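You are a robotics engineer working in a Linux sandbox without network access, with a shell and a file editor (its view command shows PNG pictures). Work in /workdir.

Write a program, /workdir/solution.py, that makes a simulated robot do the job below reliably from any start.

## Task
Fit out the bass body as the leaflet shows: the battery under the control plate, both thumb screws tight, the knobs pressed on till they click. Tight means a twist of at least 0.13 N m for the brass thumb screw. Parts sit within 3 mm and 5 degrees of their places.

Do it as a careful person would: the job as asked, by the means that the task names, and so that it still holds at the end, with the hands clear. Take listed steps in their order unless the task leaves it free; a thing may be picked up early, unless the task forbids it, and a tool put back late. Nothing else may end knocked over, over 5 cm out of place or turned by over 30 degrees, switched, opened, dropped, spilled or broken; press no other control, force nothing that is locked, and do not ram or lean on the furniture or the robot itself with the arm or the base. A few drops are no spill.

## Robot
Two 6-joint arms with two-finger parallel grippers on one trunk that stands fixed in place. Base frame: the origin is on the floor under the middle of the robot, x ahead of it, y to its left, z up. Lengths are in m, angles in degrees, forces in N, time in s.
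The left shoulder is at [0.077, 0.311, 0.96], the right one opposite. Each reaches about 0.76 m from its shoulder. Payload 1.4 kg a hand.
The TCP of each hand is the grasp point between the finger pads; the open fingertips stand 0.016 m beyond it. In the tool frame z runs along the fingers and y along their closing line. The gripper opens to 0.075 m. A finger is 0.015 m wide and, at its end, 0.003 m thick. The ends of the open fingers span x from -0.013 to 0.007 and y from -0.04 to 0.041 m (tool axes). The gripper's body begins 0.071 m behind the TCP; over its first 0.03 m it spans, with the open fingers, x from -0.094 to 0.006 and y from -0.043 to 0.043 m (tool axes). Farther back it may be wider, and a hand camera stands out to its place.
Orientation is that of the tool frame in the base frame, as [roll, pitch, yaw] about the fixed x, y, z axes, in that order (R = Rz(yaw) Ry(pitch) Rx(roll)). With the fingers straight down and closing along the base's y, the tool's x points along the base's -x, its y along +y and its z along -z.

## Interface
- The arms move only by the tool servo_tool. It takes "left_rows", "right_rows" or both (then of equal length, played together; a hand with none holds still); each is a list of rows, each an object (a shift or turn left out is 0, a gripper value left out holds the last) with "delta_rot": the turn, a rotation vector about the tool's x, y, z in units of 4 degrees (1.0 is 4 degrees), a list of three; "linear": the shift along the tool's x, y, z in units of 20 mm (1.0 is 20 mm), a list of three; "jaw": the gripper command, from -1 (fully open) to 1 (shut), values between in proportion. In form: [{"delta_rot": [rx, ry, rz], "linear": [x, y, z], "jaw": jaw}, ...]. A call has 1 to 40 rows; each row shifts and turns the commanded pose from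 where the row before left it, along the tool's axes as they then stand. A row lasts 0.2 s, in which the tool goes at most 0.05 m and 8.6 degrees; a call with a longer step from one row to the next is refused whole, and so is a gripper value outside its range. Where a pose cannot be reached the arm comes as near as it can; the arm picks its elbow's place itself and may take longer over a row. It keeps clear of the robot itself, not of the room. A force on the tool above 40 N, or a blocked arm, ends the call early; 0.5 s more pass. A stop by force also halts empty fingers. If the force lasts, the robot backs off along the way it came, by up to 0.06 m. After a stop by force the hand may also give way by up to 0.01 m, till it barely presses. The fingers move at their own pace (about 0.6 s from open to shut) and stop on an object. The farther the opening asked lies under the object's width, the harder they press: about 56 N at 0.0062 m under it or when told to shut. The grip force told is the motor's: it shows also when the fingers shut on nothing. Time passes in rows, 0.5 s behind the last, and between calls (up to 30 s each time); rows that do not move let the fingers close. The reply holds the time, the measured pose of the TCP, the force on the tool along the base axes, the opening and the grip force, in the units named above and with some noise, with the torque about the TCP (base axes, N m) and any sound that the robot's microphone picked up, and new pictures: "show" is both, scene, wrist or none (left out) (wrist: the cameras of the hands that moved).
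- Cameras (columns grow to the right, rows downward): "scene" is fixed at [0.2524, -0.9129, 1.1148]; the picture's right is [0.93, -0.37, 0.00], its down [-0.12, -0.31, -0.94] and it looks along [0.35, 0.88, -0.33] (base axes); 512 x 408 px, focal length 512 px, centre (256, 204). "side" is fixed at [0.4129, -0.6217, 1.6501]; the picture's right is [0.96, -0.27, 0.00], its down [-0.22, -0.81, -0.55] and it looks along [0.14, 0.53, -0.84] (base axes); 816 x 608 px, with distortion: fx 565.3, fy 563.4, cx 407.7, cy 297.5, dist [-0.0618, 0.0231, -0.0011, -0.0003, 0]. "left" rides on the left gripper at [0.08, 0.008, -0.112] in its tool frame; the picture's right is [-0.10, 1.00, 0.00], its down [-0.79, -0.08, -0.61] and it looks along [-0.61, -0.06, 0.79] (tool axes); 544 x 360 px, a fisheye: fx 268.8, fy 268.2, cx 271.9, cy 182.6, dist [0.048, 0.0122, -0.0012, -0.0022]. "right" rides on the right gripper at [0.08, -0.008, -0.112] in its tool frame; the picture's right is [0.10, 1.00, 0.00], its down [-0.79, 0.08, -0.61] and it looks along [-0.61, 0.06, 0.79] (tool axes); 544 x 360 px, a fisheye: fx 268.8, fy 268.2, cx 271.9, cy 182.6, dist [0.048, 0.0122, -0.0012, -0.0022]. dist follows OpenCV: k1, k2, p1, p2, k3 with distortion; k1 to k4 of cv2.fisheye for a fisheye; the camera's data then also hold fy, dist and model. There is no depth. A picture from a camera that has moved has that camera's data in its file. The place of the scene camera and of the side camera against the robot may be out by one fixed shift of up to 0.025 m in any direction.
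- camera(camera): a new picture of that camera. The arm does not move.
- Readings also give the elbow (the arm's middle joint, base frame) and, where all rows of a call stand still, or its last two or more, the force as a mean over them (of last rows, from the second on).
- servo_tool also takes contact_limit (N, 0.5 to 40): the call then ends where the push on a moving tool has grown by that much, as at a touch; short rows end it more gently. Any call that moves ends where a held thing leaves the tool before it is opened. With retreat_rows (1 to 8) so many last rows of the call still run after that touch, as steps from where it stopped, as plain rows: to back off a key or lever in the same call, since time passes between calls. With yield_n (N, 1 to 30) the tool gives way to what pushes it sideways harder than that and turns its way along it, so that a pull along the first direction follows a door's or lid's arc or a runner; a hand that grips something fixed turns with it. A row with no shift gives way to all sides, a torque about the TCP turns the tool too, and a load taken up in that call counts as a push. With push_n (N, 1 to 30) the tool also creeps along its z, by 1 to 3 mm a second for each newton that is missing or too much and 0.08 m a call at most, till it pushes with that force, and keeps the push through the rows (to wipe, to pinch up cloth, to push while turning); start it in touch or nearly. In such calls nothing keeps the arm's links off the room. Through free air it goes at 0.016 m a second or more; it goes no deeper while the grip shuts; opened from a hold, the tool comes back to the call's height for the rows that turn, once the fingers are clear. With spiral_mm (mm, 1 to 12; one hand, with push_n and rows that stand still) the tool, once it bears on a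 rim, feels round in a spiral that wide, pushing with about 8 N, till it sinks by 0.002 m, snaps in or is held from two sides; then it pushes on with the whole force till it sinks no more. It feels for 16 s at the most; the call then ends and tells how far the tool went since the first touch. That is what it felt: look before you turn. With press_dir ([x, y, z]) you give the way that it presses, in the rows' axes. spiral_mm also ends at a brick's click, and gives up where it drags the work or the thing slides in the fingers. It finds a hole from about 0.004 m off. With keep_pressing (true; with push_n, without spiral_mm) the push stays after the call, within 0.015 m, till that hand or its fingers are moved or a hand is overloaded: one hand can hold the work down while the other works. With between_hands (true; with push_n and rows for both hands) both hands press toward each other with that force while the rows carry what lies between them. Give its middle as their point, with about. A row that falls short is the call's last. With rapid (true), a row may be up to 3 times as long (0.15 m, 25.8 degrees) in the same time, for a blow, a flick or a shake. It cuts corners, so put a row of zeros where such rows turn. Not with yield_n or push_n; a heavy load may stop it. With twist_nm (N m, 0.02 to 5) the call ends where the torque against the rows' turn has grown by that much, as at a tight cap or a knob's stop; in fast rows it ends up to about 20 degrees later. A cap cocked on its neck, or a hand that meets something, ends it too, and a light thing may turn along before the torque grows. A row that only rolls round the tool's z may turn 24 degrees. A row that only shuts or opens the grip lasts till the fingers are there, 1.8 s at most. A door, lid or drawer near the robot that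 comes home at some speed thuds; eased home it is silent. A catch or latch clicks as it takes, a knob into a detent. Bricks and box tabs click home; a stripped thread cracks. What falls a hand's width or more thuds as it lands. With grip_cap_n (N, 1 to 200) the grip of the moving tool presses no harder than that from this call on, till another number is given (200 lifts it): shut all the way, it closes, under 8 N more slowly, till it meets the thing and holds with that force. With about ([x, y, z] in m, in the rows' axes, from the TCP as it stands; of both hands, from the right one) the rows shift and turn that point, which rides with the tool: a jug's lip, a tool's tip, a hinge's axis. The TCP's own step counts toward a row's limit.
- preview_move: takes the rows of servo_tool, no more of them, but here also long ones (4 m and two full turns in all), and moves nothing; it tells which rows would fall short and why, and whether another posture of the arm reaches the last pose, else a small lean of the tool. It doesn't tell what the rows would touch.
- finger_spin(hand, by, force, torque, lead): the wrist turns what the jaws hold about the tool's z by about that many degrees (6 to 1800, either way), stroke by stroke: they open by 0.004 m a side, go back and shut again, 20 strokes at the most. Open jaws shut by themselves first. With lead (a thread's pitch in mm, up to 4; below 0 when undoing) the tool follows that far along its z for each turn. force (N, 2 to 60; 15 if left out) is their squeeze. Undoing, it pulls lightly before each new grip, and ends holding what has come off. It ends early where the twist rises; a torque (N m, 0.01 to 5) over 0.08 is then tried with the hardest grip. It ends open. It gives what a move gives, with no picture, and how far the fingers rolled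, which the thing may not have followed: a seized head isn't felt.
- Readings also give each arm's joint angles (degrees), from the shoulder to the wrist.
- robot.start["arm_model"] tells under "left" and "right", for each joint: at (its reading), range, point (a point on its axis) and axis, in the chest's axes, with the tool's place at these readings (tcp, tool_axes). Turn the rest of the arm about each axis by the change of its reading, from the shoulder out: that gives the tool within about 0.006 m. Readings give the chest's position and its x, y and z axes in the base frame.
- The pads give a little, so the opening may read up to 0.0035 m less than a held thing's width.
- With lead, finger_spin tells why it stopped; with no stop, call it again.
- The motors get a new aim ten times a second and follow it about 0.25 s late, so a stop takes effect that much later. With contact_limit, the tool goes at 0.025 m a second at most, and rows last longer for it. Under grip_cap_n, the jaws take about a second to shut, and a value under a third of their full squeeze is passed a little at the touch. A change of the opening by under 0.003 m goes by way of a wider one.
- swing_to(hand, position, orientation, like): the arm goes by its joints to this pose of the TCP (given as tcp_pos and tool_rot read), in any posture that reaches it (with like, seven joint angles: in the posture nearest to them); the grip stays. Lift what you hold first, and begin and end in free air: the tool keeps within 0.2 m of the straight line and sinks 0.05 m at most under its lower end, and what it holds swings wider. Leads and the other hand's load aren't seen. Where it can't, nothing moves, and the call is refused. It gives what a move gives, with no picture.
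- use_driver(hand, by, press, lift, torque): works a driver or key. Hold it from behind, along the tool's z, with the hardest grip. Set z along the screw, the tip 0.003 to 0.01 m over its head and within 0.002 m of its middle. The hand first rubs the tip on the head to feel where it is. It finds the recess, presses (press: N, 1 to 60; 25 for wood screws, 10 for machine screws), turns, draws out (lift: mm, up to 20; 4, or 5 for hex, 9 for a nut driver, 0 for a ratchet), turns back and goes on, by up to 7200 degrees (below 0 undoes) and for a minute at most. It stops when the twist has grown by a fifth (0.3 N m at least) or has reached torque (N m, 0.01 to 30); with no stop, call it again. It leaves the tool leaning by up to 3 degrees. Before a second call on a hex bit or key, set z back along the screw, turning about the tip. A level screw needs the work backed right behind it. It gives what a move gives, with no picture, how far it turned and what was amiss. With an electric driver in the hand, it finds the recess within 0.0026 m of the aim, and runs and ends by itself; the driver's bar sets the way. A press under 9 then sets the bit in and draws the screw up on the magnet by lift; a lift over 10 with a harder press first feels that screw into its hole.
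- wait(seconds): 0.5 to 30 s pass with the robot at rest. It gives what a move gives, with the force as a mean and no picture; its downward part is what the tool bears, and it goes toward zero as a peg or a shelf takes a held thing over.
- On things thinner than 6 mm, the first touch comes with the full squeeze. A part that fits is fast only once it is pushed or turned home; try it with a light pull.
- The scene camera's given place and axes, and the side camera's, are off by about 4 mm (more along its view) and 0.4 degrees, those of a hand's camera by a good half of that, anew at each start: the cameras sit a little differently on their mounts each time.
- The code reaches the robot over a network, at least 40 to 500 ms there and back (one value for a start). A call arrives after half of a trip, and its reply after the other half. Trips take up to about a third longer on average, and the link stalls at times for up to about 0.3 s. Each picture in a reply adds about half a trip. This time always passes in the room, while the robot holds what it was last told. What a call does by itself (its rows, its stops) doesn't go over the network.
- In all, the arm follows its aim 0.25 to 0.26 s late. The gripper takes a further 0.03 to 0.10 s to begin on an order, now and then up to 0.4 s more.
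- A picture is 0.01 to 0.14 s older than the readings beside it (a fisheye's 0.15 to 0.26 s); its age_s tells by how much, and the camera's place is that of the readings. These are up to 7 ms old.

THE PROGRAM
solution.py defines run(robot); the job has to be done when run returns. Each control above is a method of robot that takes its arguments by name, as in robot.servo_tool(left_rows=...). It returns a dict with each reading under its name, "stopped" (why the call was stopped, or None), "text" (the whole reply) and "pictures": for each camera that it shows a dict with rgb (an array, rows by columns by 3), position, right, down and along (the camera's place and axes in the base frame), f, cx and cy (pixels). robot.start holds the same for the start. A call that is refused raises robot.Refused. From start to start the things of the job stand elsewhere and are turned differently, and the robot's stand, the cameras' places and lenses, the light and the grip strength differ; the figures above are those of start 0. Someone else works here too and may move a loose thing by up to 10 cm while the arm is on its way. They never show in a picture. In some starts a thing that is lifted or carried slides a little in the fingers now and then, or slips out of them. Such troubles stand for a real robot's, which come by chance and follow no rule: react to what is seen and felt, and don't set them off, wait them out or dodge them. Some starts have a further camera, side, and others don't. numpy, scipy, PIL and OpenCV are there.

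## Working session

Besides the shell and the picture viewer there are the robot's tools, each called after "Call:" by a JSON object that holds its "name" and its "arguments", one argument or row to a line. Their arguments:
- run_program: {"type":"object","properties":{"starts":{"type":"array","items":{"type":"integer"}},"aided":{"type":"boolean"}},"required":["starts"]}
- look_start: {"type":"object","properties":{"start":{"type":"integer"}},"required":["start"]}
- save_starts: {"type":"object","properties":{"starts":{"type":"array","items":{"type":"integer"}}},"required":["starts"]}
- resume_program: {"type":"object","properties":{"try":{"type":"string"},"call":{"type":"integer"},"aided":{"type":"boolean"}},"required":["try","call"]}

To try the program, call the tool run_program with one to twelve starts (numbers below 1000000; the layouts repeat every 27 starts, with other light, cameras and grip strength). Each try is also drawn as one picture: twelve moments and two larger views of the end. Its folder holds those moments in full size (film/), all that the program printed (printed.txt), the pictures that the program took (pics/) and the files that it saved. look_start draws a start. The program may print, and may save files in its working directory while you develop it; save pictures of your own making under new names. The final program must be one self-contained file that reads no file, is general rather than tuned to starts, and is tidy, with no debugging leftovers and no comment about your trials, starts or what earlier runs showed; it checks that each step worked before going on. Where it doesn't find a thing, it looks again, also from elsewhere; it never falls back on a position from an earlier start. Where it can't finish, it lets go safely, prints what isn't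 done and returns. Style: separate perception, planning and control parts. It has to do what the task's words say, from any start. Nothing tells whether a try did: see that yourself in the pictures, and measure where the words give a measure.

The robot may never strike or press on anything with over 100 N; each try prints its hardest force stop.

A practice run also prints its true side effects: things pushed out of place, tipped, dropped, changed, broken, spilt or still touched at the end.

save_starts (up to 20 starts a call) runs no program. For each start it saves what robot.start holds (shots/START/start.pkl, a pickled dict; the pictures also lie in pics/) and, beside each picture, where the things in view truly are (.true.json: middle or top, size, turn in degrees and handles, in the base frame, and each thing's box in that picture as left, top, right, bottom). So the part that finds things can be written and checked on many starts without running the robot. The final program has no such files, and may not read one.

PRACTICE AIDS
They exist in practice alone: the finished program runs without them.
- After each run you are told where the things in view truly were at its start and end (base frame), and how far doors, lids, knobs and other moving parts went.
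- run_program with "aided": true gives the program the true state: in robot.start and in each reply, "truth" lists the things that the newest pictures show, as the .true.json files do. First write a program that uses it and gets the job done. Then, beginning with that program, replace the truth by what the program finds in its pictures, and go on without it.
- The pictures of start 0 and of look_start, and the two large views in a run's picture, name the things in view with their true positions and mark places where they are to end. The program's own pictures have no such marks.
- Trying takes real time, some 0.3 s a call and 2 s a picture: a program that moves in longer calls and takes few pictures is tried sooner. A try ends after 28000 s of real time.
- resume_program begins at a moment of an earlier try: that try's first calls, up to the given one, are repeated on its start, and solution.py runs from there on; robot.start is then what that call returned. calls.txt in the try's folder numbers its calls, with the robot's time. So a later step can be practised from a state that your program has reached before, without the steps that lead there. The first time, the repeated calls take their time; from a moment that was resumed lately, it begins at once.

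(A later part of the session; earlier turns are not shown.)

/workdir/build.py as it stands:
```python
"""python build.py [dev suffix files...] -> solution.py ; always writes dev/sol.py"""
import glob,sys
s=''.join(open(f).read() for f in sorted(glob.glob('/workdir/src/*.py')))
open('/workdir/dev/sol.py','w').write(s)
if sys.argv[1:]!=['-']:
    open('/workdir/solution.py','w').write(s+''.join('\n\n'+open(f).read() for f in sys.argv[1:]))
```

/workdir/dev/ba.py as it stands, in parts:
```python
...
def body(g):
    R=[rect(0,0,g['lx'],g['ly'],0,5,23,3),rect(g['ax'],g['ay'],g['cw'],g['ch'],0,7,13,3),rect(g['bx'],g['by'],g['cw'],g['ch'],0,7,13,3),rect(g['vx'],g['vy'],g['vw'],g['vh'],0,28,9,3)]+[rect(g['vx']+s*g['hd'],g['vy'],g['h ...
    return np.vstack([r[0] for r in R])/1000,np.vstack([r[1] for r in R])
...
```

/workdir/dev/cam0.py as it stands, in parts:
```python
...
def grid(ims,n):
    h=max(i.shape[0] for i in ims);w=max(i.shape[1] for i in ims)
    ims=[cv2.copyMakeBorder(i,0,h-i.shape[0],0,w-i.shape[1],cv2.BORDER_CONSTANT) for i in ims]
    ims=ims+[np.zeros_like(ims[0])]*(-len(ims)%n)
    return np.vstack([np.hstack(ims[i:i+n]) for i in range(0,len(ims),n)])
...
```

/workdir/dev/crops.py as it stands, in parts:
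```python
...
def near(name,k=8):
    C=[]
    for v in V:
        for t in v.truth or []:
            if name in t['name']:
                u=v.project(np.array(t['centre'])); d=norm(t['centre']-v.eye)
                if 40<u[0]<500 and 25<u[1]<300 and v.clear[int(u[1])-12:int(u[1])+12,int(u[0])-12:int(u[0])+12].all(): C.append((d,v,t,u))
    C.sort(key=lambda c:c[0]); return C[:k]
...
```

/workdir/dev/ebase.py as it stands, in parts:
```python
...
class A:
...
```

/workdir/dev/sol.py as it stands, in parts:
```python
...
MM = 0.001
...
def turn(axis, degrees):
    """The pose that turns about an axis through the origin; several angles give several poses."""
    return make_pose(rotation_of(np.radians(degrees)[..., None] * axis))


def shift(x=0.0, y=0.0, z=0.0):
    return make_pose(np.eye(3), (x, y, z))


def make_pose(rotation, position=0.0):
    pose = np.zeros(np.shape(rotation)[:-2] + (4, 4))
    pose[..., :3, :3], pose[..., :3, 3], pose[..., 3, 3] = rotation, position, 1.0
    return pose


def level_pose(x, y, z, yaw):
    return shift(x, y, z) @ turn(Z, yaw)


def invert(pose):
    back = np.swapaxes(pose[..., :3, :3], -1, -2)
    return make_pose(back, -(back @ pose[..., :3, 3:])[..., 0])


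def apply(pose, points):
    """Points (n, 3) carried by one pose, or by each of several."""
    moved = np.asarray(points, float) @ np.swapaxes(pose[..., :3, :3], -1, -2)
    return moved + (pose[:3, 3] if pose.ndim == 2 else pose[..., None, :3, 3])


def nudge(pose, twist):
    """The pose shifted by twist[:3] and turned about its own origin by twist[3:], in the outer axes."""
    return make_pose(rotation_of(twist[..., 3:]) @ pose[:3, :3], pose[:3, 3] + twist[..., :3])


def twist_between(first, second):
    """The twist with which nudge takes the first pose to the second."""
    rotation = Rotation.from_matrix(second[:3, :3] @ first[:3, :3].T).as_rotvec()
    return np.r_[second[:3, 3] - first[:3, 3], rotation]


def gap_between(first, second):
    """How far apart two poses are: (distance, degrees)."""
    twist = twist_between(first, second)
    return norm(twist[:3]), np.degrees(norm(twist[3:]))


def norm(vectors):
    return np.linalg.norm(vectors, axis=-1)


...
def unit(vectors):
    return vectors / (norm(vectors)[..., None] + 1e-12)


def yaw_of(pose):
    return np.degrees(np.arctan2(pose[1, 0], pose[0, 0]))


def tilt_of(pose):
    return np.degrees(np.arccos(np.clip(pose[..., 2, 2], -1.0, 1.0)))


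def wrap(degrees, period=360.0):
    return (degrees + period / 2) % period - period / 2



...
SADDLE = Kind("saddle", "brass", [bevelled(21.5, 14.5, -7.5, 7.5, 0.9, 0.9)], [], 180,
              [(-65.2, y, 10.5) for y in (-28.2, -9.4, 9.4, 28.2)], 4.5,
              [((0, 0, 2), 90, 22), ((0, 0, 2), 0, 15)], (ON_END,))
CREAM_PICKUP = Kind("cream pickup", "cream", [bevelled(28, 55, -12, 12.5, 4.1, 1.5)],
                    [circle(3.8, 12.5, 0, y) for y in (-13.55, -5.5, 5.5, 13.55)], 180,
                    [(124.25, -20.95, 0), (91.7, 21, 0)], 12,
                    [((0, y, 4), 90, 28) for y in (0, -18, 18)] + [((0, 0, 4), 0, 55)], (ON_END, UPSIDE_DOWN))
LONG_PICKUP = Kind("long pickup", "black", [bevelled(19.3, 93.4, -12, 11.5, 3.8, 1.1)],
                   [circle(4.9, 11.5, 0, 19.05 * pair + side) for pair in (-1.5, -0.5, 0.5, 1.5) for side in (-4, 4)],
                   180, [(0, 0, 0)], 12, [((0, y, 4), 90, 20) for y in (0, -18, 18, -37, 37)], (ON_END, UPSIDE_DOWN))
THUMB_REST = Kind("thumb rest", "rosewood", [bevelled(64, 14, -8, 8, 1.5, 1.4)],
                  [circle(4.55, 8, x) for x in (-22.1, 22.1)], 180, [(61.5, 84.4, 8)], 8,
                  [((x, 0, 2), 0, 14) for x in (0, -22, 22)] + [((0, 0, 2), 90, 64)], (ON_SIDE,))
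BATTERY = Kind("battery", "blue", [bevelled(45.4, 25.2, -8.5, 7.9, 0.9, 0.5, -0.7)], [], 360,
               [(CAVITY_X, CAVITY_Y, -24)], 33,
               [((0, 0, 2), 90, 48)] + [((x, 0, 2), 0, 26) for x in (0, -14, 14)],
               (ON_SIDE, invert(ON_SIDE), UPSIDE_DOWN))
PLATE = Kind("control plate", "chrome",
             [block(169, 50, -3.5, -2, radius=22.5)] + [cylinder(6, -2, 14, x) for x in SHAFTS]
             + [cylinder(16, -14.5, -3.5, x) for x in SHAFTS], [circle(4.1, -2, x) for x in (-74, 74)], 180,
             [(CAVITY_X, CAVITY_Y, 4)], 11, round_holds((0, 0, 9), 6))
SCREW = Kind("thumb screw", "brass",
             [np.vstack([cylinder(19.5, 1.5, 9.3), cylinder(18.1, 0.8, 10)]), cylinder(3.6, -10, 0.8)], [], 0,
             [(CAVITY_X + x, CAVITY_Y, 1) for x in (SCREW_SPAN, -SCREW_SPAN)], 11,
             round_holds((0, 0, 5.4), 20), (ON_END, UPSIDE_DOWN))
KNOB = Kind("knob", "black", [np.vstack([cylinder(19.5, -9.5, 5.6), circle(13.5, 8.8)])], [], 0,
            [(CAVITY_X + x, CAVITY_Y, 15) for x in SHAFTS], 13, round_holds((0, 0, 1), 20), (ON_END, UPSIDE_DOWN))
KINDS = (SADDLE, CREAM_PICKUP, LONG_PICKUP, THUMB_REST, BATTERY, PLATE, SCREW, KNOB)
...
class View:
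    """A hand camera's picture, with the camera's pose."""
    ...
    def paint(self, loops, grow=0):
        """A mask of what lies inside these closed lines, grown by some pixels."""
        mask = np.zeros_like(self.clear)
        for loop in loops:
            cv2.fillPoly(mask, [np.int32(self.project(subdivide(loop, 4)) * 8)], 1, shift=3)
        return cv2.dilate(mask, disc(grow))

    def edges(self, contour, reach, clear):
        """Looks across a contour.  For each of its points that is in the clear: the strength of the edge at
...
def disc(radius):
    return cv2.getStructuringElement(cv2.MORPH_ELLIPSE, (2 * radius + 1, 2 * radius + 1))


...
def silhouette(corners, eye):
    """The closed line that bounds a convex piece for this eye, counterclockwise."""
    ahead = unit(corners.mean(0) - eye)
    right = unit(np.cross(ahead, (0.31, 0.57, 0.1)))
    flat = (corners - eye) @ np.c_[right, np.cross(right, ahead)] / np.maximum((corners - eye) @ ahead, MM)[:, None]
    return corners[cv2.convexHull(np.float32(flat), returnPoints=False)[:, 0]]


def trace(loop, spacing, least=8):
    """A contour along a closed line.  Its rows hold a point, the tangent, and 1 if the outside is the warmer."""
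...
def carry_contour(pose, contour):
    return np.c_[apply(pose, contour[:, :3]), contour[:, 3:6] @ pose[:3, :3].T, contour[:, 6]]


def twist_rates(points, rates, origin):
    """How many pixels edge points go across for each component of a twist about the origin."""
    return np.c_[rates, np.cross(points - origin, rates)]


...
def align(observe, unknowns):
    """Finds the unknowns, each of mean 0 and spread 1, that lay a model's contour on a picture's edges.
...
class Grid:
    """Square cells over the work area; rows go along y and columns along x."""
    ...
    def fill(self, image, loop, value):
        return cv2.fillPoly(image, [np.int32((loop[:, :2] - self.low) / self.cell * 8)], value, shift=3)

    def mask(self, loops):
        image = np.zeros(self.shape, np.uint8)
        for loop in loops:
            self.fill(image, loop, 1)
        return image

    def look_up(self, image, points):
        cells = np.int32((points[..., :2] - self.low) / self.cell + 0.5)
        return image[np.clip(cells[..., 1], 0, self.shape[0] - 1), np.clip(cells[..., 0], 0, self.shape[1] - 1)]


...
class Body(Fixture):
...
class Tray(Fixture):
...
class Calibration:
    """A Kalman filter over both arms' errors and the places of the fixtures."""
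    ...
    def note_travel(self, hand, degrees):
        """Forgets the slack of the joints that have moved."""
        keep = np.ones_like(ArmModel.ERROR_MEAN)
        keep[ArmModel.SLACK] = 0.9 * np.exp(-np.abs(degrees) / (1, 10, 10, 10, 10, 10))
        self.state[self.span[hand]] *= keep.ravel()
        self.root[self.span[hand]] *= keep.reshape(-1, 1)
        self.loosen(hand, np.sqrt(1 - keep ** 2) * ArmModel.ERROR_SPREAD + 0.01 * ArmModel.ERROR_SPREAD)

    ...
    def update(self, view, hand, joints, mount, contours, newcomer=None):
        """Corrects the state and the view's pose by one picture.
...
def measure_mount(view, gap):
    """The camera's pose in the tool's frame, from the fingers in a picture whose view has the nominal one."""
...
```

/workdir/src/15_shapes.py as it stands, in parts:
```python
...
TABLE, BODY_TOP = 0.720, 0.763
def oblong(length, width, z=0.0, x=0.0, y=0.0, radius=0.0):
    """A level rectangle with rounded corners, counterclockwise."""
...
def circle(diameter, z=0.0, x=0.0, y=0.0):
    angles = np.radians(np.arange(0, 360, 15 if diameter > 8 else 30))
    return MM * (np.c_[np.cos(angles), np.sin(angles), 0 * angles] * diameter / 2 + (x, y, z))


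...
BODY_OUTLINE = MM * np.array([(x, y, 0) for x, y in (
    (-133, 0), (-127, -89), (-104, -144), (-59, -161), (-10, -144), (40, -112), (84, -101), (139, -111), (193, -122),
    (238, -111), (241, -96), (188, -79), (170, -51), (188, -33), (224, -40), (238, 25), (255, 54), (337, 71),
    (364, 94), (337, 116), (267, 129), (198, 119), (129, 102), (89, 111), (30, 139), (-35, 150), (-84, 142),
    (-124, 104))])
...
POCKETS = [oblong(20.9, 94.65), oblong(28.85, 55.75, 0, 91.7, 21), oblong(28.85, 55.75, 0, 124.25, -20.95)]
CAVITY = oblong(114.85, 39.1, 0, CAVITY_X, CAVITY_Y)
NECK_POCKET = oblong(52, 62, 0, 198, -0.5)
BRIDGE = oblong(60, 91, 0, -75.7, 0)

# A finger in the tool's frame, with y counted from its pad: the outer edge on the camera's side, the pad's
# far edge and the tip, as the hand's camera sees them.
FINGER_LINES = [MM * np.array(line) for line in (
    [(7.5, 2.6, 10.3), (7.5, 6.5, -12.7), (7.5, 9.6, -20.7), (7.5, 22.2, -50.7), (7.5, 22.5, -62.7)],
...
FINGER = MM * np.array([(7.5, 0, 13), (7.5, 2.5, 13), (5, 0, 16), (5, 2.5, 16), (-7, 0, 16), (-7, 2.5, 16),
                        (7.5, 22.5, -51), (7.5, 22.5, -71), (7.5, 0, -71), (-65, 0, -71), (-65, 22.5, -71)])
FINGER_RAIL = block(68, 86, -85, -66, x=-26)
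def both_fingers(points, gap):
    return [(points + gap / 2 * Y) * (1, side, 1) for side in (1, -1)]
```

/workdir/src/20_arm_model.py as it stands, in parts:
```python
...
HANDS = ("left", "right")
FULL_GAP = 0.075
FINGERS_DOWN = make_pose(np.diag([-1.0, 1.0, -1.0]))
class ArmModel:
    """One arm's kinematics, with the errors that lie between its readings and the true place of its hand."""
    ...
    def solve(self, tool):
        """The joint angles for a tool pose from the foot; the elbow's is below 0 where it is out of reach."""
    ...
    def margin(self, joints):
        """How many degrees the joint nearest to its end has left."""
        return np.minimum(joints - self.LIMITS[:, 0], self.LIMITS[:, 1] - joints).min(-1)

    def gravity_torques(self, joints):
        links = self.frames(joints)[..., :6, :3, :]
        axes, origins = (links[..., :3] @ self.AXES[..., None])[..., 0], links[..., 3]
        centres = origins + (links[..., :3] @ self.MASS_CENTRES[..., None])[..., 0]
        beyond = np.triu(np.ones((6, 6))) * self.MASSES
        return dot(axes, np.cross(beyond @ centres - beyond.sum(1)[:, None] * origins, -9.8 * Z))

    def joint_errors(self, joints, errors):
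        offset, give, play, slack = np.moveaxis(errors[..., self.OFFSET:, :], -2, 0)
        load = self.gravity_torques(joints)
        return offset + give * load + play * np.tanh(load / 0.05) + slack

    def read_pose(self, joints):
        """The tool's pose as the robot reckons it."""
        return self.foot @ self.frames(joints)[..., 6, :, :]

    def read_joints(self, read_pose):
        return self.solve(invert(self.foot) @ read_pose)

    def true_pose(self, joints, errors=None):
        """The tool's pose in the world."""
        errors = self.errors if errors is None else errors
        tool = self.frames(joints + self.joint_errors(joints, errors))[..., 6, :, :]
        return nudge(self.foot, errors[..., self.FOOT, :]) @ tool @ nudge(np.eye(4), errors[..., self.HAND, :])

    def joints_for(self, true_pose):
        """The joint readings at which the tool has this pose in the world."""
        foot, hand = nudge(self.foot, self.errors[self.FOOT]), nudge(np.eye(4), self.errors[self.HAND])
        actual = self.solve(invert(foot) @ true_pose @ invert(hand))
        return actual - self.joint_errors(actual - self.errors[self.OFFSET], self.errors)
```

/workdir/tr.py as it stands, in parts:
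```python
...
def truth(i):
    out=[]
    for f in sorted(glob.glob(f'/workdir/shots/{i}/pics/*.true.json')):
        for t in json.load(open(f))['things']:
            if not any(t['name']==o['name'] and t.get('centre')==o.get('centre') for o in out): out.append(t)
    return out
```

```bash
cd /workdir && python - <<'E'
s=open('src/15_shapes.py').read()
s=s.replace('''BRIDGE = oblong(60, 91, 0, -75.7, 0)
''','''BRIDGE = oblong(60, 91, 0, -75.7, 0)
BODY_RELIEF = [CAVITY - 28 * MM * Z, BRIDGE + 7.2 * MM * Z, oblong(6, 91, 14, -103), circle(3, 8, 39.7, 84.4),
               circle(3, 8, 83.3, 84.4)] + [rim - 12 * MM * Z for rim in POCKETS + [NECK_POCKET]]
ROBOT_SLAB = oblong(245, 900, 893, 42.5)
''')
open('src/15_shapes.py','w').write(s)
E
cat > src/40_parts_seen.py <<'E'


# ======================================================================================================
# Perception: the parts
# ======================================================================================================

def behind(faces, points, eye):
    """Whether a convex piece, given by its faces, hides each point from the eye."""
    depth, rate = points @ faces[:, :3].T + faces[:, 3] + 0.3 * MM, (eye - points) @ faces[:, :3].T
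    crossing = -depth / np.where(rate == 0, 1e-12, rate)
    return np.where(rate < 0, crossing, 0).max(1) < np.where(rate < 0, 1, crossing).min(1)


def part_contour(kind, pose, eye):
    """The lines of a part that this eye can see."""
    eye = apply(invert(pose), eye)
    spacing = max(norm(eye) / 100, kind.radius / 20)
    main, *others = [trace(loop, spacing, 6) for loop in [silhouette(piece, eye) for piece in kind.pieces] + kind.marks]
    if others:
        others = np.vstack(others)
        main = np.vstack([main, others[~behind(kind.faces, others[:, :3], eye)]])
    return carry_contour(pose, main)


def fit_part(kind, guess, views, freedom):
    """Lays a part's lines on the edges in some views.  Each row of freedom is a twist by which the guess may be
    out.  Returned are the pose, the freedom that is left, and for each point in view whether it is on an edge."""
    def observe(values, reach):
        pose, profiles, all_rates = nudge(guess, values @ freedom), [], []
        for view in views:
            contour = part_contour(kind, pose, view.eye)
            seen, strength, rates = view.edges(contour, reach, view.clear)
            profiles.append(strength)
            all_rates.append(twist_rates(contour[seen, :3], rates, pose[:3, 3]) @ freedom.T)
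        return np.vstack(profiles), np.vstack(all_rates)

    values, root, on_edge = align(observe, len(freedom))
    return nudge(guess, values @ freedom), root.T @ freedom, on_edge


def leeway(level, height, tilt, yaw):
    """The freedom of a part that stands on something, from spreads in mm and degrees."""
    return np.diag(np.r_[MM * np.array([level, level, height]), np.radians([tilt, tilt, yaw])])


@dataclass(eq=False)
class Part:
    kind: Kind
    pose: np.ndarray
    seat: int = None
E
cat > src/45_world.py <<'E'


# ======================================================================================================
# Perception: what is known of the world
# ======================================================================================================

def read_tool(reply, hand):
    return make_pose(Rotation.from_euler("xyz", reply[f"{hand}_tool_rot"], degrees=True).as_matrix(),
                     reply[f"{hand}_tcp_pos"])


def read_camera(picture):
    axes = Rotation.from_matrix(np.c_[picture["right"], picture["down"], picture["along"]])
    return make_pose(axes.as_matrix(), picture["position"])


class World:
    MAP = Grid(0.002)

    def __init__(self, start):
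        self.models = {hand: ArmModel(hand) for hand in HANDS}
        self.body, self.trays = Body(), {"left": Tray(265.7, 165.1), "right": Tray(306, 185.1)}
        self.calibration = Calibration(self.models, [self.body, *self.trays.values()])
        self.mounts, self.parts = {}, []
        for hand in HANDS:
            picture = start["pictures"][hand]
            nominal = invert(read_tool(start, hand)) @ read_camera(picture)
            self.mounts[hand] = measure_mount(View(picture, nominal), FULL_GAP)

    def seat_pose(self, kind, seat):
        return self.body.pose @ shift(*(MM * np.array(kind.seats[seat])))

    def heights(self, parts=()):
        """A map of the heights of the furniture, the body and these parts."""
        heights = np.full(self.MAP.shape, TABLE, np.float32)
        for tray in self.trays.values():
            if tray.found:
                self.MAP.fill(heights, apply(tray.pose, tray.outside), TABLE + Tray.RIM)
                self.MAP.fill(heights, apply(tray.pose, tray.inside), TABLE + Tray.FELT)
        self.MAP.fill(heights, apply(self.trays["right"].pose, oblong(27, 80, 0, -49)), TABLE + 0.017)
        heights[cv2.dilate(self.MAP.mask([apply(self.body.pose, BODY_OUTLINE)]), disc(3)) > 0] = BODY_TOP
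        for loop in [apply(self.body.pose, loop) for loop in BODY_RELIEF] + [ROBOT_SLAB]:
            self.MAP.fill(heights, loop, loop[0, 2])
        for part in parts:
            for piece in part.kind.pieces:
                corners = apply(part.pose, piece)
                outline = silhouette(corners, corners[0] + 10 * Z)
                heights = np.maximum(heights, self.MAP.fill(np.zeros_like(heights), outline, corners[:, 2].max()))
        return heights

    def take_in(self, hand, picture, joints, gap, load=()):
        """Calibrates an arm by its camera's picture, and returns the view.  load: the pieces that the hand holds."""
        tool = self.models[hand].true_pose(joints)
        view = View(picture, tool @ self.mounts[hand])
        view.clear &= 1 - view.paint([silhouette(apply(tool, piece), view.eye)
                                      for piece in both_fingers(FINGER, gap) + [FINGER_RAIL]] + [ROBOT_SLAB], 3)
        pieces = [apply(tool, piece) for piece in load]
        pieces += [apply(part.pose, piece) for part in self.parts for piece in part.kind.pieces]
        clear = view.clear & 1 - view.paint([silhouette(piece, view.eye) for piece in pieces], 2)
        fixtures = self.calibration.fixtures
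        self.support = None
        for newcomer in (self.body, self.trays[hand]):
            if not newcomer.found and (self.body.found or newcomer is self.body):
                contours = {f: (f.contour, clear) for f in fixtures if f.found or f is newcomer}
                support = self.calibration.update(view, hand, joints, self.mounts[hand], contours, newcomer)
                if newcomer.found:
                    self.support = support
        if self.support is None and self.body.found:
            contours = {f: (f.contour, clear) for f in fixtures if f.found}
            self.support = self.calibration.update(view, hand, joints, self.mounts[hand], contours)
        return view
E
cat > src/50_planning.py <<'E'


# ======================================================================================================
# Planning
# ======================================================================================================

FINGERTIPS = MM * np.array([-1.0, 0.0, 10.0])      # the point of the tool's frame that holds a part
PICK_SPARE, RELEASE_SPARE = 0.009, 0.006           # how much wider than the part the fingers are opened


def hand_pose(point, heading, tilt):
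    """The tool with its fingertips at a point, the fingers leaning from straight down toward a heading."""
    return shift(*point) @ turn(Z, heading) @ turn(Y, -tilt) @ FINGERS_DOWN @ shift(*-FINGERTIPS)


def raised(pose, height):
    return shift(z=height) @ pose


def outline_points(loops, spacing):
    return np.vstack([np.vstack([loop, trace(loop, spacing, 1)[:, :3]]) for loop in loops])


class Hand:
    """Points on the outside of the gripper and its camera, in the tool's frame."""
    BACK = MM * np.array([(7.5, 22, -51), (7.5, 6.5, -13), (7.5, 2.5, 13), (5, 2.5, 16), (-7, 2.5, 16),
                          (-22, 3, -7), (-50, 6, -48), (-87, 10, -63)])
    FINGERS = np.vstack(both_fingers(outline_points([BACK, BACK * (1, 0, 1)], 0.009), 0))
    HOUSING = outline_points([oblong(108, 96, z, -44) for z in (-68, -100, -140)] + [oblong(60, 16, -122, 40)]
                             + [oblong(34, 46, z, 80) for z in (-95, -129)], 0.014)
    POINTS = np.vstack([FINGERS, HOUSING])
    SPREAD = np.outer(np.repeat([0.5, -0.5, 0], [len(FINGERS) // 2] * 2 + [len(HOUSING)]), Y)

    @classmethod
    def points(cls, gaps):
        return cls.POINTS + np.multiply.outer(gaps, cls.SPREAD)


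class Grasps:
    """All the ways to hold a kind of part: the tool's pose in the part's frame, the width held, and a cost."""

    def __init__(self, kind):
        table = [(hand_pose(MM * np.array(point), heading + side, tilt) @ shift(z=-back * MM), width * MM,
                  0.25 * back + norm(np.array(point[:2])) / 15 + abs(tilt) / 60)
                 for point, heading, width in kind.holds for side in (0, 180) for back in (0, 2, 4)
                 for tilt in (range(-176, 180, 8) if kind.rests else range(-40, 50, 8))]
        self.poses, self.widths, self.costs = (np.array(column) for column in zip(*table))


@dataclass
class Transfer:
    """One hand takes a part by a grasp and sets it down at a target pose."""
    hand: str
    grasp: np.ndarray
    width: float
    target: np.ndarray
    final: bool


class Planner:
    """Chooses poses and routes for the hands among the given obstacles."""

    GRASPS = {}

    def __init__(self, world, without=None):
        self.world = world
        self.heights = world.heights([part for part in world.parts if part is not without])
        self.tight, self.wide = cv2.dilate(self.heights, disc(1)), cv2.dilate(self.heights, disc(4))

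    def clearance(self, points, heights):
        return (points[..., 2] - World.MAP.look_up(heights, points)).min(-1)

    def strain(self, hand, tools, gaps):
        """What each tool pose costs for being near a joint's end or an obstacle; infinite where it can't be had."""
        model = self.world.models[hand]
        margins = model.margin(model.rough_joints(tools))
        costs = np.where(margins > 2, 3 * np.maximum(1 - margins / 20, 0) ** 2, np.inf)
        able = np.isfinite(costs)
        points = apply(tools[able], Hand.points(np.broadcast_to(gaps, able.shape)[able]))
        costs[able] += np.where(self.clearance(points, self.tight) < 1.4 * MM, np.inf,
                                1.0 * (self.clearance(points, self.wide) < 1.4 * MM))
        return costs

    def transfer(self, part, seat):
        kind = part.kind
        if kind not in self.GRASPS:
            self.GRASPS[kind] = Grasps(kind)
        grasps = self.GRASPS[kind]
        options = []
        for hand in HANDS:
            take = self.strain(hand, part.pose @ grasps.poses, grasps.widths + PICK_SPARE) + grasps.costs
            for yaw in range(0, 360, kind.period or 15):
                target = seat @ turn(Z, yaw)
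                costs = take + 2 * self.strain(hand, target @ grasps.poses, grasps.widths + RELEASE_SPARE)
                best = np.argmin(costs)
                options.append((costs[best], Transfer(hand, grasps.poses[best], grasps.widths[best], target, True)))
        cost, best = min(options, key=lambda option: option[0])
        return best if np.isfinite(cost) else None

    def viewpoint(self, hand, point, distance, roll=0.0, tilt=-15.0):
        """A tool pose from which the camera has a point in the open upper half of its picture."""
        radial = np.degrees(np.arctan2(*(point - self.world.models[hand].foot[:3, 3])[1::-1]))
        spot = self.world.mounts[hand][:3, 3] + distance * unit(np.array([-0.3, 0, 1])) - FINGERTIPS
        rolls, tilts = (grid.ravel() for grid in np.meshgrid(np.arange(-105, 106, 15), np.arange(-45, 66, 5)))
        tools = hand_pose(point, radial + rolls, tilts) @ shift(*-spot)
        costs = self.strain(hand, tools, FULL_GAP) + np.abs(rolls - roll) / 60 + np.abs(tilts - tilt) / 15
        costs += 100 * (self.clearance(apply(tools, Hand.points(FULL_GAP)), self.wide) < 0.02)
        return tools[np.argmin(costs)] if costs.min() < 100 else None

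    def route(self, hand, start, goal, load=()):
        """The two poses, over the start and over the goal, between which the joints can swing evenly."""
        model, points = self.world.models[hand], np.vstack([Hand.points(FULL_GAP), Hand.points(0.0), *load])
        heights = cv2.dilate(self.wide, disc(5))
        for floor in np.arange(TABLE, 1.0, 0.01):
            ends = np.array([raised(pose, max(0.0, floor - pose[2, 3])) for pose in (start, goal)])
            swing = model.true_pose(np.linspace(*model.within_limits(model.joints_for(ends)), 30))
            if self.clearance(apply(swing, points), heights).min() > 0.022:
                break
        return ends
E
python - <<'E'
s=open('src/20_arm_model.py').read()
i=s.index('    def joints_for')
s=s[:i]+'''    def rough_joints(self, true_pose):
        """As joints_for, but without what gravity and slack do."""
        foot, hand = nudge(self.foot, self.errors[self.FOOT]), nudge(np.eye(4), self.errors[self.HAND])
        return self.solve(invert(foot) @ true_pose @ invert(hand)) - self.errors[self.OFFSET]

    def joints_for(self, true_pose):
        """The joint readings at which the tool has this pose in the world."""
        rough = self.rough_joints(true_pose)
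        return rough + self.errors[self.OFFSET] - self.joint_errors(rough, self.errors)
'''
s=s.replace('''    def gravity_torques''','''    def within_limits(self, joints):
        return np.clip(joints, *self.LIMITS.T)

    def gravity_torques''')
open('src/20_arm_model.py','w').write(s)
E
cat > src/60_control.py <<'E'


# ======================================================================================================
# Control: one arm
# ======================================================================================================

def eased(count):
    """Shares of a way, one for each row, that start and end gently."""
    return 0.5 - 0.5 * np.cos(np.pi * np.arange(1, count + 1) / count)[:, None]


class Arm:
    """Moves one arm's tool to poses in the world.

    The soft joints come to rest off their aim, so the aim is kept beyond the goal by a twist, the trim."""

    def __init__(self, robot, world, hand):
        self.robot, self.world, self.hand, self.model = robot, world, hand, world.models[hand]
        self.joints, self.travelled, self.load = np.zeros(6), np.zeros(6), ()
        self.note(robot.start)
        self.take_aim()

    @property
    def pose(self):
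        return self.model.true_pose(self.joints)

    @property
    def gap(self):
        return self.reply[f"{self.hand}_finger_gap"]

    def note(self, reply):
        joints = self.model.read_joints(read_tool(reply, self.hand))
        self.travelled = self.travelled + np.abs(joints - self.joints)
        self.reply, self.joints = reply, joints

    def take_aim(self):
        """Makes the commanded pose, which the robot doesn't report, the present one."""
        self.aim, self.trim = self.joints, np.zeros(6)
        self.note(self.robot.swing_to(hand=self.hand, position=self.reply[f"{self.hand}_tcp_pos"],
                                      orientation=self.reply[f"{self.hand}_tool_rot"]))

    def play(self, aims, gap=None, **options):
        """Commands these joint readings, one to a row.  Returns whether the call ran to its end."""
        poses = self.model.read_pose(np.vstack([self.aim, aims]))
        rows = [{"linear": (step[:3, 3] / 0.02).tolist(),
                 "delta_rot": (Rotation.from_matrix(step[:3, :3]).as_rotvec(degrees=True) / 4).tolist()}
                for step in invert(poses[:-1]) @ poses[1:]]
        if gap is not None:
            rows[0]["jaw"] = float(1 - 2 * min(gap / FULL_GAP, 1))
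        for first in range(0, len(rows), 40):
            self.note(self.robot.servo_tool(**{f"{self.hand}_rows": rows[first:first + 40]}, **options))
            if self.reply["stopped"] or "out of reach" in self.reply["text"]:
                self.take_aim()
                return False
        self.aim = aims[-1]
        return True

    def line(self, start, goal, speed):
        """The aims along a straight line from an aim to a pose."""
        origin = self.model.true_pose(start)
        twist = twist_between(origin, goal)
        count = int(1.5 + max(norm(twist[:3]) / (0.2 * speed), norm(twist[3:]) / 0.07))
        return self.model.within_limits(self.model.joints_for(nudge(origin, eased(count) * twist)))

    def swing(self, start, goal):
        """The aims between two aims, with all joints turning evenly."""
        poses = self.model.read_pose(np.linspace(start, goal, 11))
        distance, degrees = 10 * np.max([gap_between(*pair) for pair in zip(poses, poses[1:])], 0)
        return start + eased(int(1.5 + max(distance / 0.028, degrees / 4.8, 18 * np.sqrt(distance)))) * (goal - start)

    def travel(self, goal, planner, gap=None):
        """Goes up, across over all obstacles, and down to a pose."""
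        over_start, over_goal = planner.route(self.hand, self.pose, goal, self.load)
        up = self.line(self.aim, over_start, 0.08)
        across = self.swing(up[-1], self.model.within_limits(self.model.joints_for(over_goal)))
        self.trim = np.zeros(6)
        return self.play(np.vstack([up, across, self.line(across[-1], goal, 0.06)]), gap)

    def move(self, goal, speed=0.04, gap=None, **options):
        """Goes straight to a pose."""
        return self.play(self.line(self.aim, nudge(goal, self.trim), speed), gap, **options)

    def settle(self, goal, level=0.6 * MM, height=1.0 * MM, tries=5):
        """Goes to a pose and trims the aim till the tool is there within these tolerances."""
        for _ in range(tries):
            self.move(goal)
            error = twist_between(self.pose, goal)
            high = abs(error[2]) > height
            if norm(error[:2]) < level and not high and norm(error[3:]) < 0.008:
                break
            self.trim = np.clip(self.trim + 0.7 * error * (1, 1, high, 1, 1, 1), -0.02, 0.02)

    def stay(self, rows=1, gap=None, **options):
        return self.play(np.tile(self.aim, (rows, 1)), gap, **options)

    def look(self):
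        self.stay(2, show="wrist")
        self.world.calibration.note_travel(self.hand, self.travelled)
        self.travelled = np.zeros(6)
        return self.world.take_in(self.hand, self.reply["pictures"][self.hand], self.joints, self.gap, self.load)
E
cat > dev/rec.py <<'E'
import pickle,time,os,json,sys,traceback
np.set_printoptions(suppress=True,precision=1,linewidth=200)
START=int(os.getcwd().split('start')[-1].split('/')[0].split('_')[0]) if 'start' in os.getcwd() else -1
class Rec:
    def __init__(s,r): s.r=r; s.start=r.start; s.Refused=r.Refused; s.f=open('log.pk','wb'); s.n=0; s.t=open('trace.txt','w'); s.dump('start',{},r.start)
    def dump(s,name,kw,rep):
        d=dict(rep); d['pictures']={h:dict(p,rgb=cv2.imencode('.png',np.asarray(p['rgb']))[1]) for h,p in (rep.get('pictures') or {}).items() if h in HANDS}
        pickle.dump((name,kw,d),s.f); s.f.flush()
    def __getattr__(s,name):
        def call(**kw):
            rep=getattr(s.r,name)(**kw); s.n+=1; s.dump(name,kw,rep)
            odd={k:v for k,v in rep.items() if v is not None and not any(k.endswith(e) for e in('time','tcp_pos','tool_rot','wrist_force','wrist_torque','finger_gap','grip_force','joint angles','elbow','chest position','chest axes','text','pictures','truth','mean force'))}
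            if odd: say('   !',name,odd)
            return rep
        return call
def say(*a): print(REC.n,*a,file=REC.t,flush=True)
def record(robot):
    global REC; REC=Rec(robot); return REC
def mmdeg(t): return np.r_[t[:3]*1000,np.degrees(t[3:])]
E
cat > dev/p1.py <<'E'
NAME={'saddle':SADDLE,'cream':CREAM_PICKUP,'long':LONG_PICKUP,'rest':THUMB_REST,'battery':BATTERY,'plate':PLATE,'screw':SCREW,'knob':KNOB}
def run(robot):
    robot=record(robot); W=World(robot.start); A={h:Arm(robot,W,h) for h in HANDS}
    sys.path.insert(0,'/workdir'); from tr import truth
    TR=truth(START); W.body.place[:2]=(.4,0)
    def park(h): A[h].travel(hand_pose((.3,.5 if h=='left' else -.5,.93),40 if h=='left' else -40,10),Planner(W),FULL_GAP)
    def look(a,tag):
        v=a.look(); say('look',tag,' '.join('%d/%d'%x[::-1] for x in (W.support or {}).values())); return v
    for h in HANDS: park(h)
    h=SIDE[START]; a=A[h]; s=1 if h=='left' else -1
    for p,d,roll,tilt in (((.45,0),.33,0,0),((.42,0),.25,-50*s,0),((.5,.15*s),.25,40*s,20),((.5,.3*s),.33,0,-15),((.35,.3*s),.26,60*s,-20),((.6,.3*s),.25,-30*s,25)):
        T=Planner(W).viewpoint(h,np.r_[p,.74],d,roll,tilt); a.travel(T,Planner(W)); look(a,'survey')
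    b=[t for t in TR if 'body' in t['name']][0]; off=apply(W.body.pose,[.119,-.005,0])-b['centre']; off[2]=0; say('off',off*1000)
    for t in TR:
        for k in NAME:
            if k in t['name']: W.parts.append(Part(NAME[k],level_pose(*(t['centre']+off),t['yaw'])))
    def true(kind,near):
        c=[t for t in a.reply.get('truth') or [] if any(k in t['name'] and NAME[k] is kind for k in NAME)]
        if c: t=min(c,key=lambda t:norm(t['centre']+off-near[:3,3])); return (t['centre']+off-near[:3,3])*1000,round(float(wrap(t['yaw']-yaw_of(near),180)),1),t['tilt']
    for kind in (KINDS[:3] if h=='left' else KINDS[3:]):
        for seat in range(len(kind.seats)):
            for part in sorted([p for p in W.parts if p.kind is kind and p.seat is None],key=lambda p:abs(p.pose[0,3]-.4)):
                P=Planner(W,part); tr=P.transfer(part,W.seat_pose(kind,seat))
                if tr: break
            if not tr: say('NO PLAN',kind.name); continue
            say('==',kind.name,seat)
            a.travel(Planner(W).viewpoint(h,part.pose[:3,3],.2),Planner(W),FULL_GAP); v0=look(a,'view')
            part.pose,_,on=fit_part(kind,part.pose,[v0],leeway(3,.5,.5,3)); say('fit',on.mean().round(2),true(kind,part.pose))
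            tr=P.transfer(part,W.seat_pose(kind,seat)) or tr
            a.travel(raised(part.pose@tr.grasp,.03),Planner(W)); v=look(a,'pre')
            part.pose,_,on=fit_part(kind,part.pose,[v0,v],leeway(1.5,.5,.5,2)); say('fit',on.mean().round(2),true(kind,part.pose),'tilt',180-tilt_of(tr.grasp).round(),tr.grasp[:3,3]*1000)
            G=part.pose@tr.grasp
            a.stay(1,tr.width+PICK_SPARE); a.settle(raised(G,.02),MM,5*MM,2); a.settle(G,.8*MM,.8*MM); e=mmdeg(twist_between(G,a.pose))
            a.stay(2,0); say('grasp',e,'gap',a.gap*1000,a.reply[h+'_grip_force'])
            W.parts.remove(part); H=invert(a.pose)@part.pose; H[1,3]=invert(tr.grasp)[1,3]; a.load=[apply(H,p) for p in kind.pieces]
            def inhand(H,tag):
                v=look(a,tag); T=a.pose; f=np.array([np.r_[unit(np.cross(T[:3,1],Z))*1.2*MM,0,0,0],np.r_[T[:3,1]*.7*MM,0,0,0],np.r_[Z*.6*MM,0,0,0],np.r_[0,0,0,T[:3,1]*.012],np.r_[0,0,0,Z*.012]])
                Q,_,on=fit_part(kind,T@H,[v],f); H2=invert(T)@Q; say('inhand',mmdeg(twist_between(H,H2)),'%d/%d'%(on.sum(),len(on)),true(kind,Q)); return H2
            H=inhand(H,'closed')
            rel=invert(W.body.pose)@tr.target
            goal=lambda z:raised(W.body.pose@rel@invert(H),z*MM)
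            a.travel(goal(kind.entry+14),P); H=inhand(H,'hover')
            a.settle(goal(kind.entry+3),.4*MM,1.5*MM); H=inhand(H,'low')
            err=lambda:mmdeg(twist_between(goal(0),a.pose))
            for k in range(4):
                a.settle(goal(kind.entry+2.5),.4*MM,1.5*MM); say('above',err(),'trim',mmdeg(a.trim))
                for z in (kind.entry/2,0,-5,-12): a.move(goal(z),.02); say(' push',z,err(),a.reply[h+'_wrist_force'])
                if err()[2]<kind.entry*.6: break
                a.move(goal(kind.entry+12))
            if kind is KNOB:
                for z in (-25,-40,-55): a.move(goal(z),.03); say(' push',z,err(),a.reply[h+'_wrist_force'])
            H=inhand(H,'pushed'); z=err()[2]
            a.move(goal(z+2)); a.stay(2,tr.width+RELEASE_SPARE); say('open',err()); a.load=()
            if kind is SCREW:
                a.note(robot.finger_spin(hand=h,by=1800,force=20,torque=.2,lead=.7)); say('spun',err()); a.take_aim()
            a.move(raised(a.pose,.05)); part.seat=seat; part.pose=W.seat_pose(kind,seat); W.parts.append(part)
            v=look(a,'after'); Q,_,on=fit_part(kind,part.pose,[v],leeway(1,3,2,2)); say('RESULT',kind.name,mmdeg(twist_between(part.pose,Q)),on.mean().round(2),true(kind,part.pose))
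    park(h)
SIDE={2:'right',3:'left',5:'right',12:'left',24:'right',25:'left'}
E
python build.py dev/rec.py dev/p1.py && cd dev && python -c "
from fing import *; import time
s=pickle.load(open('../shots/5/start.pkl','rb')); W=World(s); W.body.place[:2]=(.4,0)
t=time.time(); P=Planner(W); print(time.time()-t,len(Hand.POINTS))
for h,s in(('left',1),('right',-1)):
  for p,d,roll,tilt in (((.45,0),.33,0,0),((.42,0),.25,-50*s,0),((.5,.15*s),.25,40*s,20),((.5,.3*s),.33,0,-15),((.35,.3*s),.26,60*s,-20),((.6,.3*s),.25,-30*s,25)):
    T=P.viewpoint(h,np.r_[p,.74],d,roll,tilt); print(T[:3,3],W.models[h].joints_for(T))
for k in KINDS:
    t=time.time(); tr=P.transfer(Part(k,level_pose(.4,.4 if k in KINDS[:3] else -.4,.72-k.corners[:,2].min(),30)),W.seat_pose(k,0)); print(k.name,tr and (tr.hand,tr.width,tr.grasp[:3,3]*1000,180-tilt_of(tr.grasp)),time.time()-t)
"
```

```text
0.007035493850708008 303
[0.4  0.03 0.94] [-38.53  39.33  45.75  82.95   0.33  -1.03]
[0.41 0.01 0.87] [-42.38  49.73  43.84  80.78   3.92  42.29]
[0.47 0.12 0.86] [-24.8   35.7   69.66  59.85 -15.19 -49.29]
[0.46 0.29 0.94] [-1.17 35.76 51.25 86.23 -0.09 -1.17]
[0.38 0.34 0.87] [ 18.31  35.91  75.1   82.79  13.04 -40.  ]
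[0.55 0.32 0.86] [ 4.03 41.41 62.35 53.23 13.73 31.49]
[ 0.41 -0.03  0.94] [38.06 39.95 44.7  83.39 -0.41  0.57]
[ 0.41 -0.    0.87] [ 42.22  51.01  41.53  81.81  -3.92 -42.45]
[ 0.47 -0.13  0.86] [24.29 35.28 70.24 59.55 15.08 48.78]
[ 0.47 -0.29  0.94] [ 0.68 36.32 50.37 86.56  0.05  0.68]
[ 0.38 -0.34  0.87] [-18.89  35.79  75.51  82.62 -12.88  39.43]
[ 0.56 -0.32  0.86] [ -4.27  42.27  60.72  54.06 -13.81 -31.72]
saddle ('left', np.float64(0.022), array([ 0.,  1., 16.]), np.float64(0.0)) 0.03126096725463867
cream pickup None 0.060599327087402344
long pickup ('left', np.float64(0.02), array([ 0.,  1., 18.]), np.float64(0.0)) 0.07920408248901367
thumb rest ('right', np.float64(0.014), array([-4.98,  0.  , 10.73]), np.float64(23.99999999999997)) 0.06344175338745117
battery None 0.054595947265625
control plate ('right', np.float64(0.006), array([-1.,  0., 19.]), np.float64(0.0)) 0.0793917179107666
thumb screw ('right', np.float64(0.02), array([-1. ,  0. , 17.4]), np.float64(0.0)) 0.6686975955963135
knob ('right', np.float64(0.02), array([-1.,  0., 11.]), np.float64(0.0)) 0.6931850910186768
```

```bash
cd /workdir/dev && cat > t0.py <<'E'
from fing import *; import time,sys
sys.path.insert(0,'..'); from tr import truth
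NAME={'saddle':SADDLE,'cream':CREAM_PICKUP,'long':LONG_PICKUP,'rest':THUMB_REST,'battery':BATTERY,'plate':PLATE}
s=pickle.load(open('../shots/5/start.pkl','rb')); W=World(s)
for n in range(27):
    TR=truth(n); b=[t for t in TR if 'body' in t['name']][0]; W.body.place[:2]=np.array(b['centre'][:2])+(-.128,.005)
    W.parts=[Part(NAME[k],level_pose(*(np.array(t['centre'])-(.009,0,0)),t['yaw'])) for t in TR for k in NAME if k in t['name']]
    print(n,[(p.kind.name,round(yaw_of(p.pose))) for p in W.parts if not Planner(W,p).transfer(p,W.seat_pose(p.kind,-1))])
E
python t0.py
```

```text
0 [('long pickup', -1), ('cream pickup', 141), ('cream pickup', -152), ('saddle', 153), ('battery', 96)]
1 [('cream pickup', 58), ('cream pickup', -169), ('battery', 37)]
2 [('cream pickup', -155), ('saddle', -68)]
3 [('cream pickup', -149), ('saddle', 84), ('saddle', -19), ('battery', 140)]
4 [('cream pickup', 178), ('cream pickup', -96), ('saddle', 68), ('battery', 67)]
5 [('cream pickup', -31), ('saddle', 103), ('battery', 127)]
6 [('long pickup', -31), ('cream pickup', 102), ('battery', 122)]
7 [('long pickup', -173), ('cream pickup', -78), ('cream pickup', -112)]
8 [('long pickup', 175), ('cream pickup', 147), ('cream pickup', 89), ('battery', 24)]
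9 [('cream pickup', -111), ('cream pickup', 44)]
10 [('long pickup', 93), ('saddle', -71)]
11 [('cream pickup', 26), ('saddle', 34)]
12 [('saddle', 92), ('battery', -94)]
13 [('long pickup', 0), ('cream pickup', -14), ('thumb rest', -117)]
14 [('long pickup', 22), ('cream pickup', 144)]
15 [('long pickup', -56), ('cream pickup', -98), ('cream pickup', 149), ('saddle', 110)]
16 [('saddle', -148)]
17 [('cream pickup', 116), ('saddle', -145), ('battery', -171)]
18 [('long pickup', 0), ('cream pickup', 167), ('cream pickup', -7), ('saddle', -71), ('saddle', -177)]
19 [('cream pickup', -20), ('cream pickup', 4), ('saddle', -89), ('battery', -13)]
20 [('cream pickup', -47), ('saddle', 7)]
21 [('saddle', 63)]
22 [('long pickup', 90), ('cream pickup', -82), ('cream pickup', 80), ('saddle', -5), ('saddle', 67)]
23 [('cream pickup', -91), ('cream pickup', 108)]
24 [('saddle', -70), ('battery', -48)]
25 []
26 [('long pickup', 63), ('cream pickup', 111), ('saddle', 124)]
```

```bash
cd /workdir && sed -i "s/^SIDE=.*/SIDE={2:'right',10:'right',21:'right',12:'left',16:'left',25:'left'}/" dev/p1.py && python build.py dev/rec.py dev/p1.py
```

```text
(no output)
```

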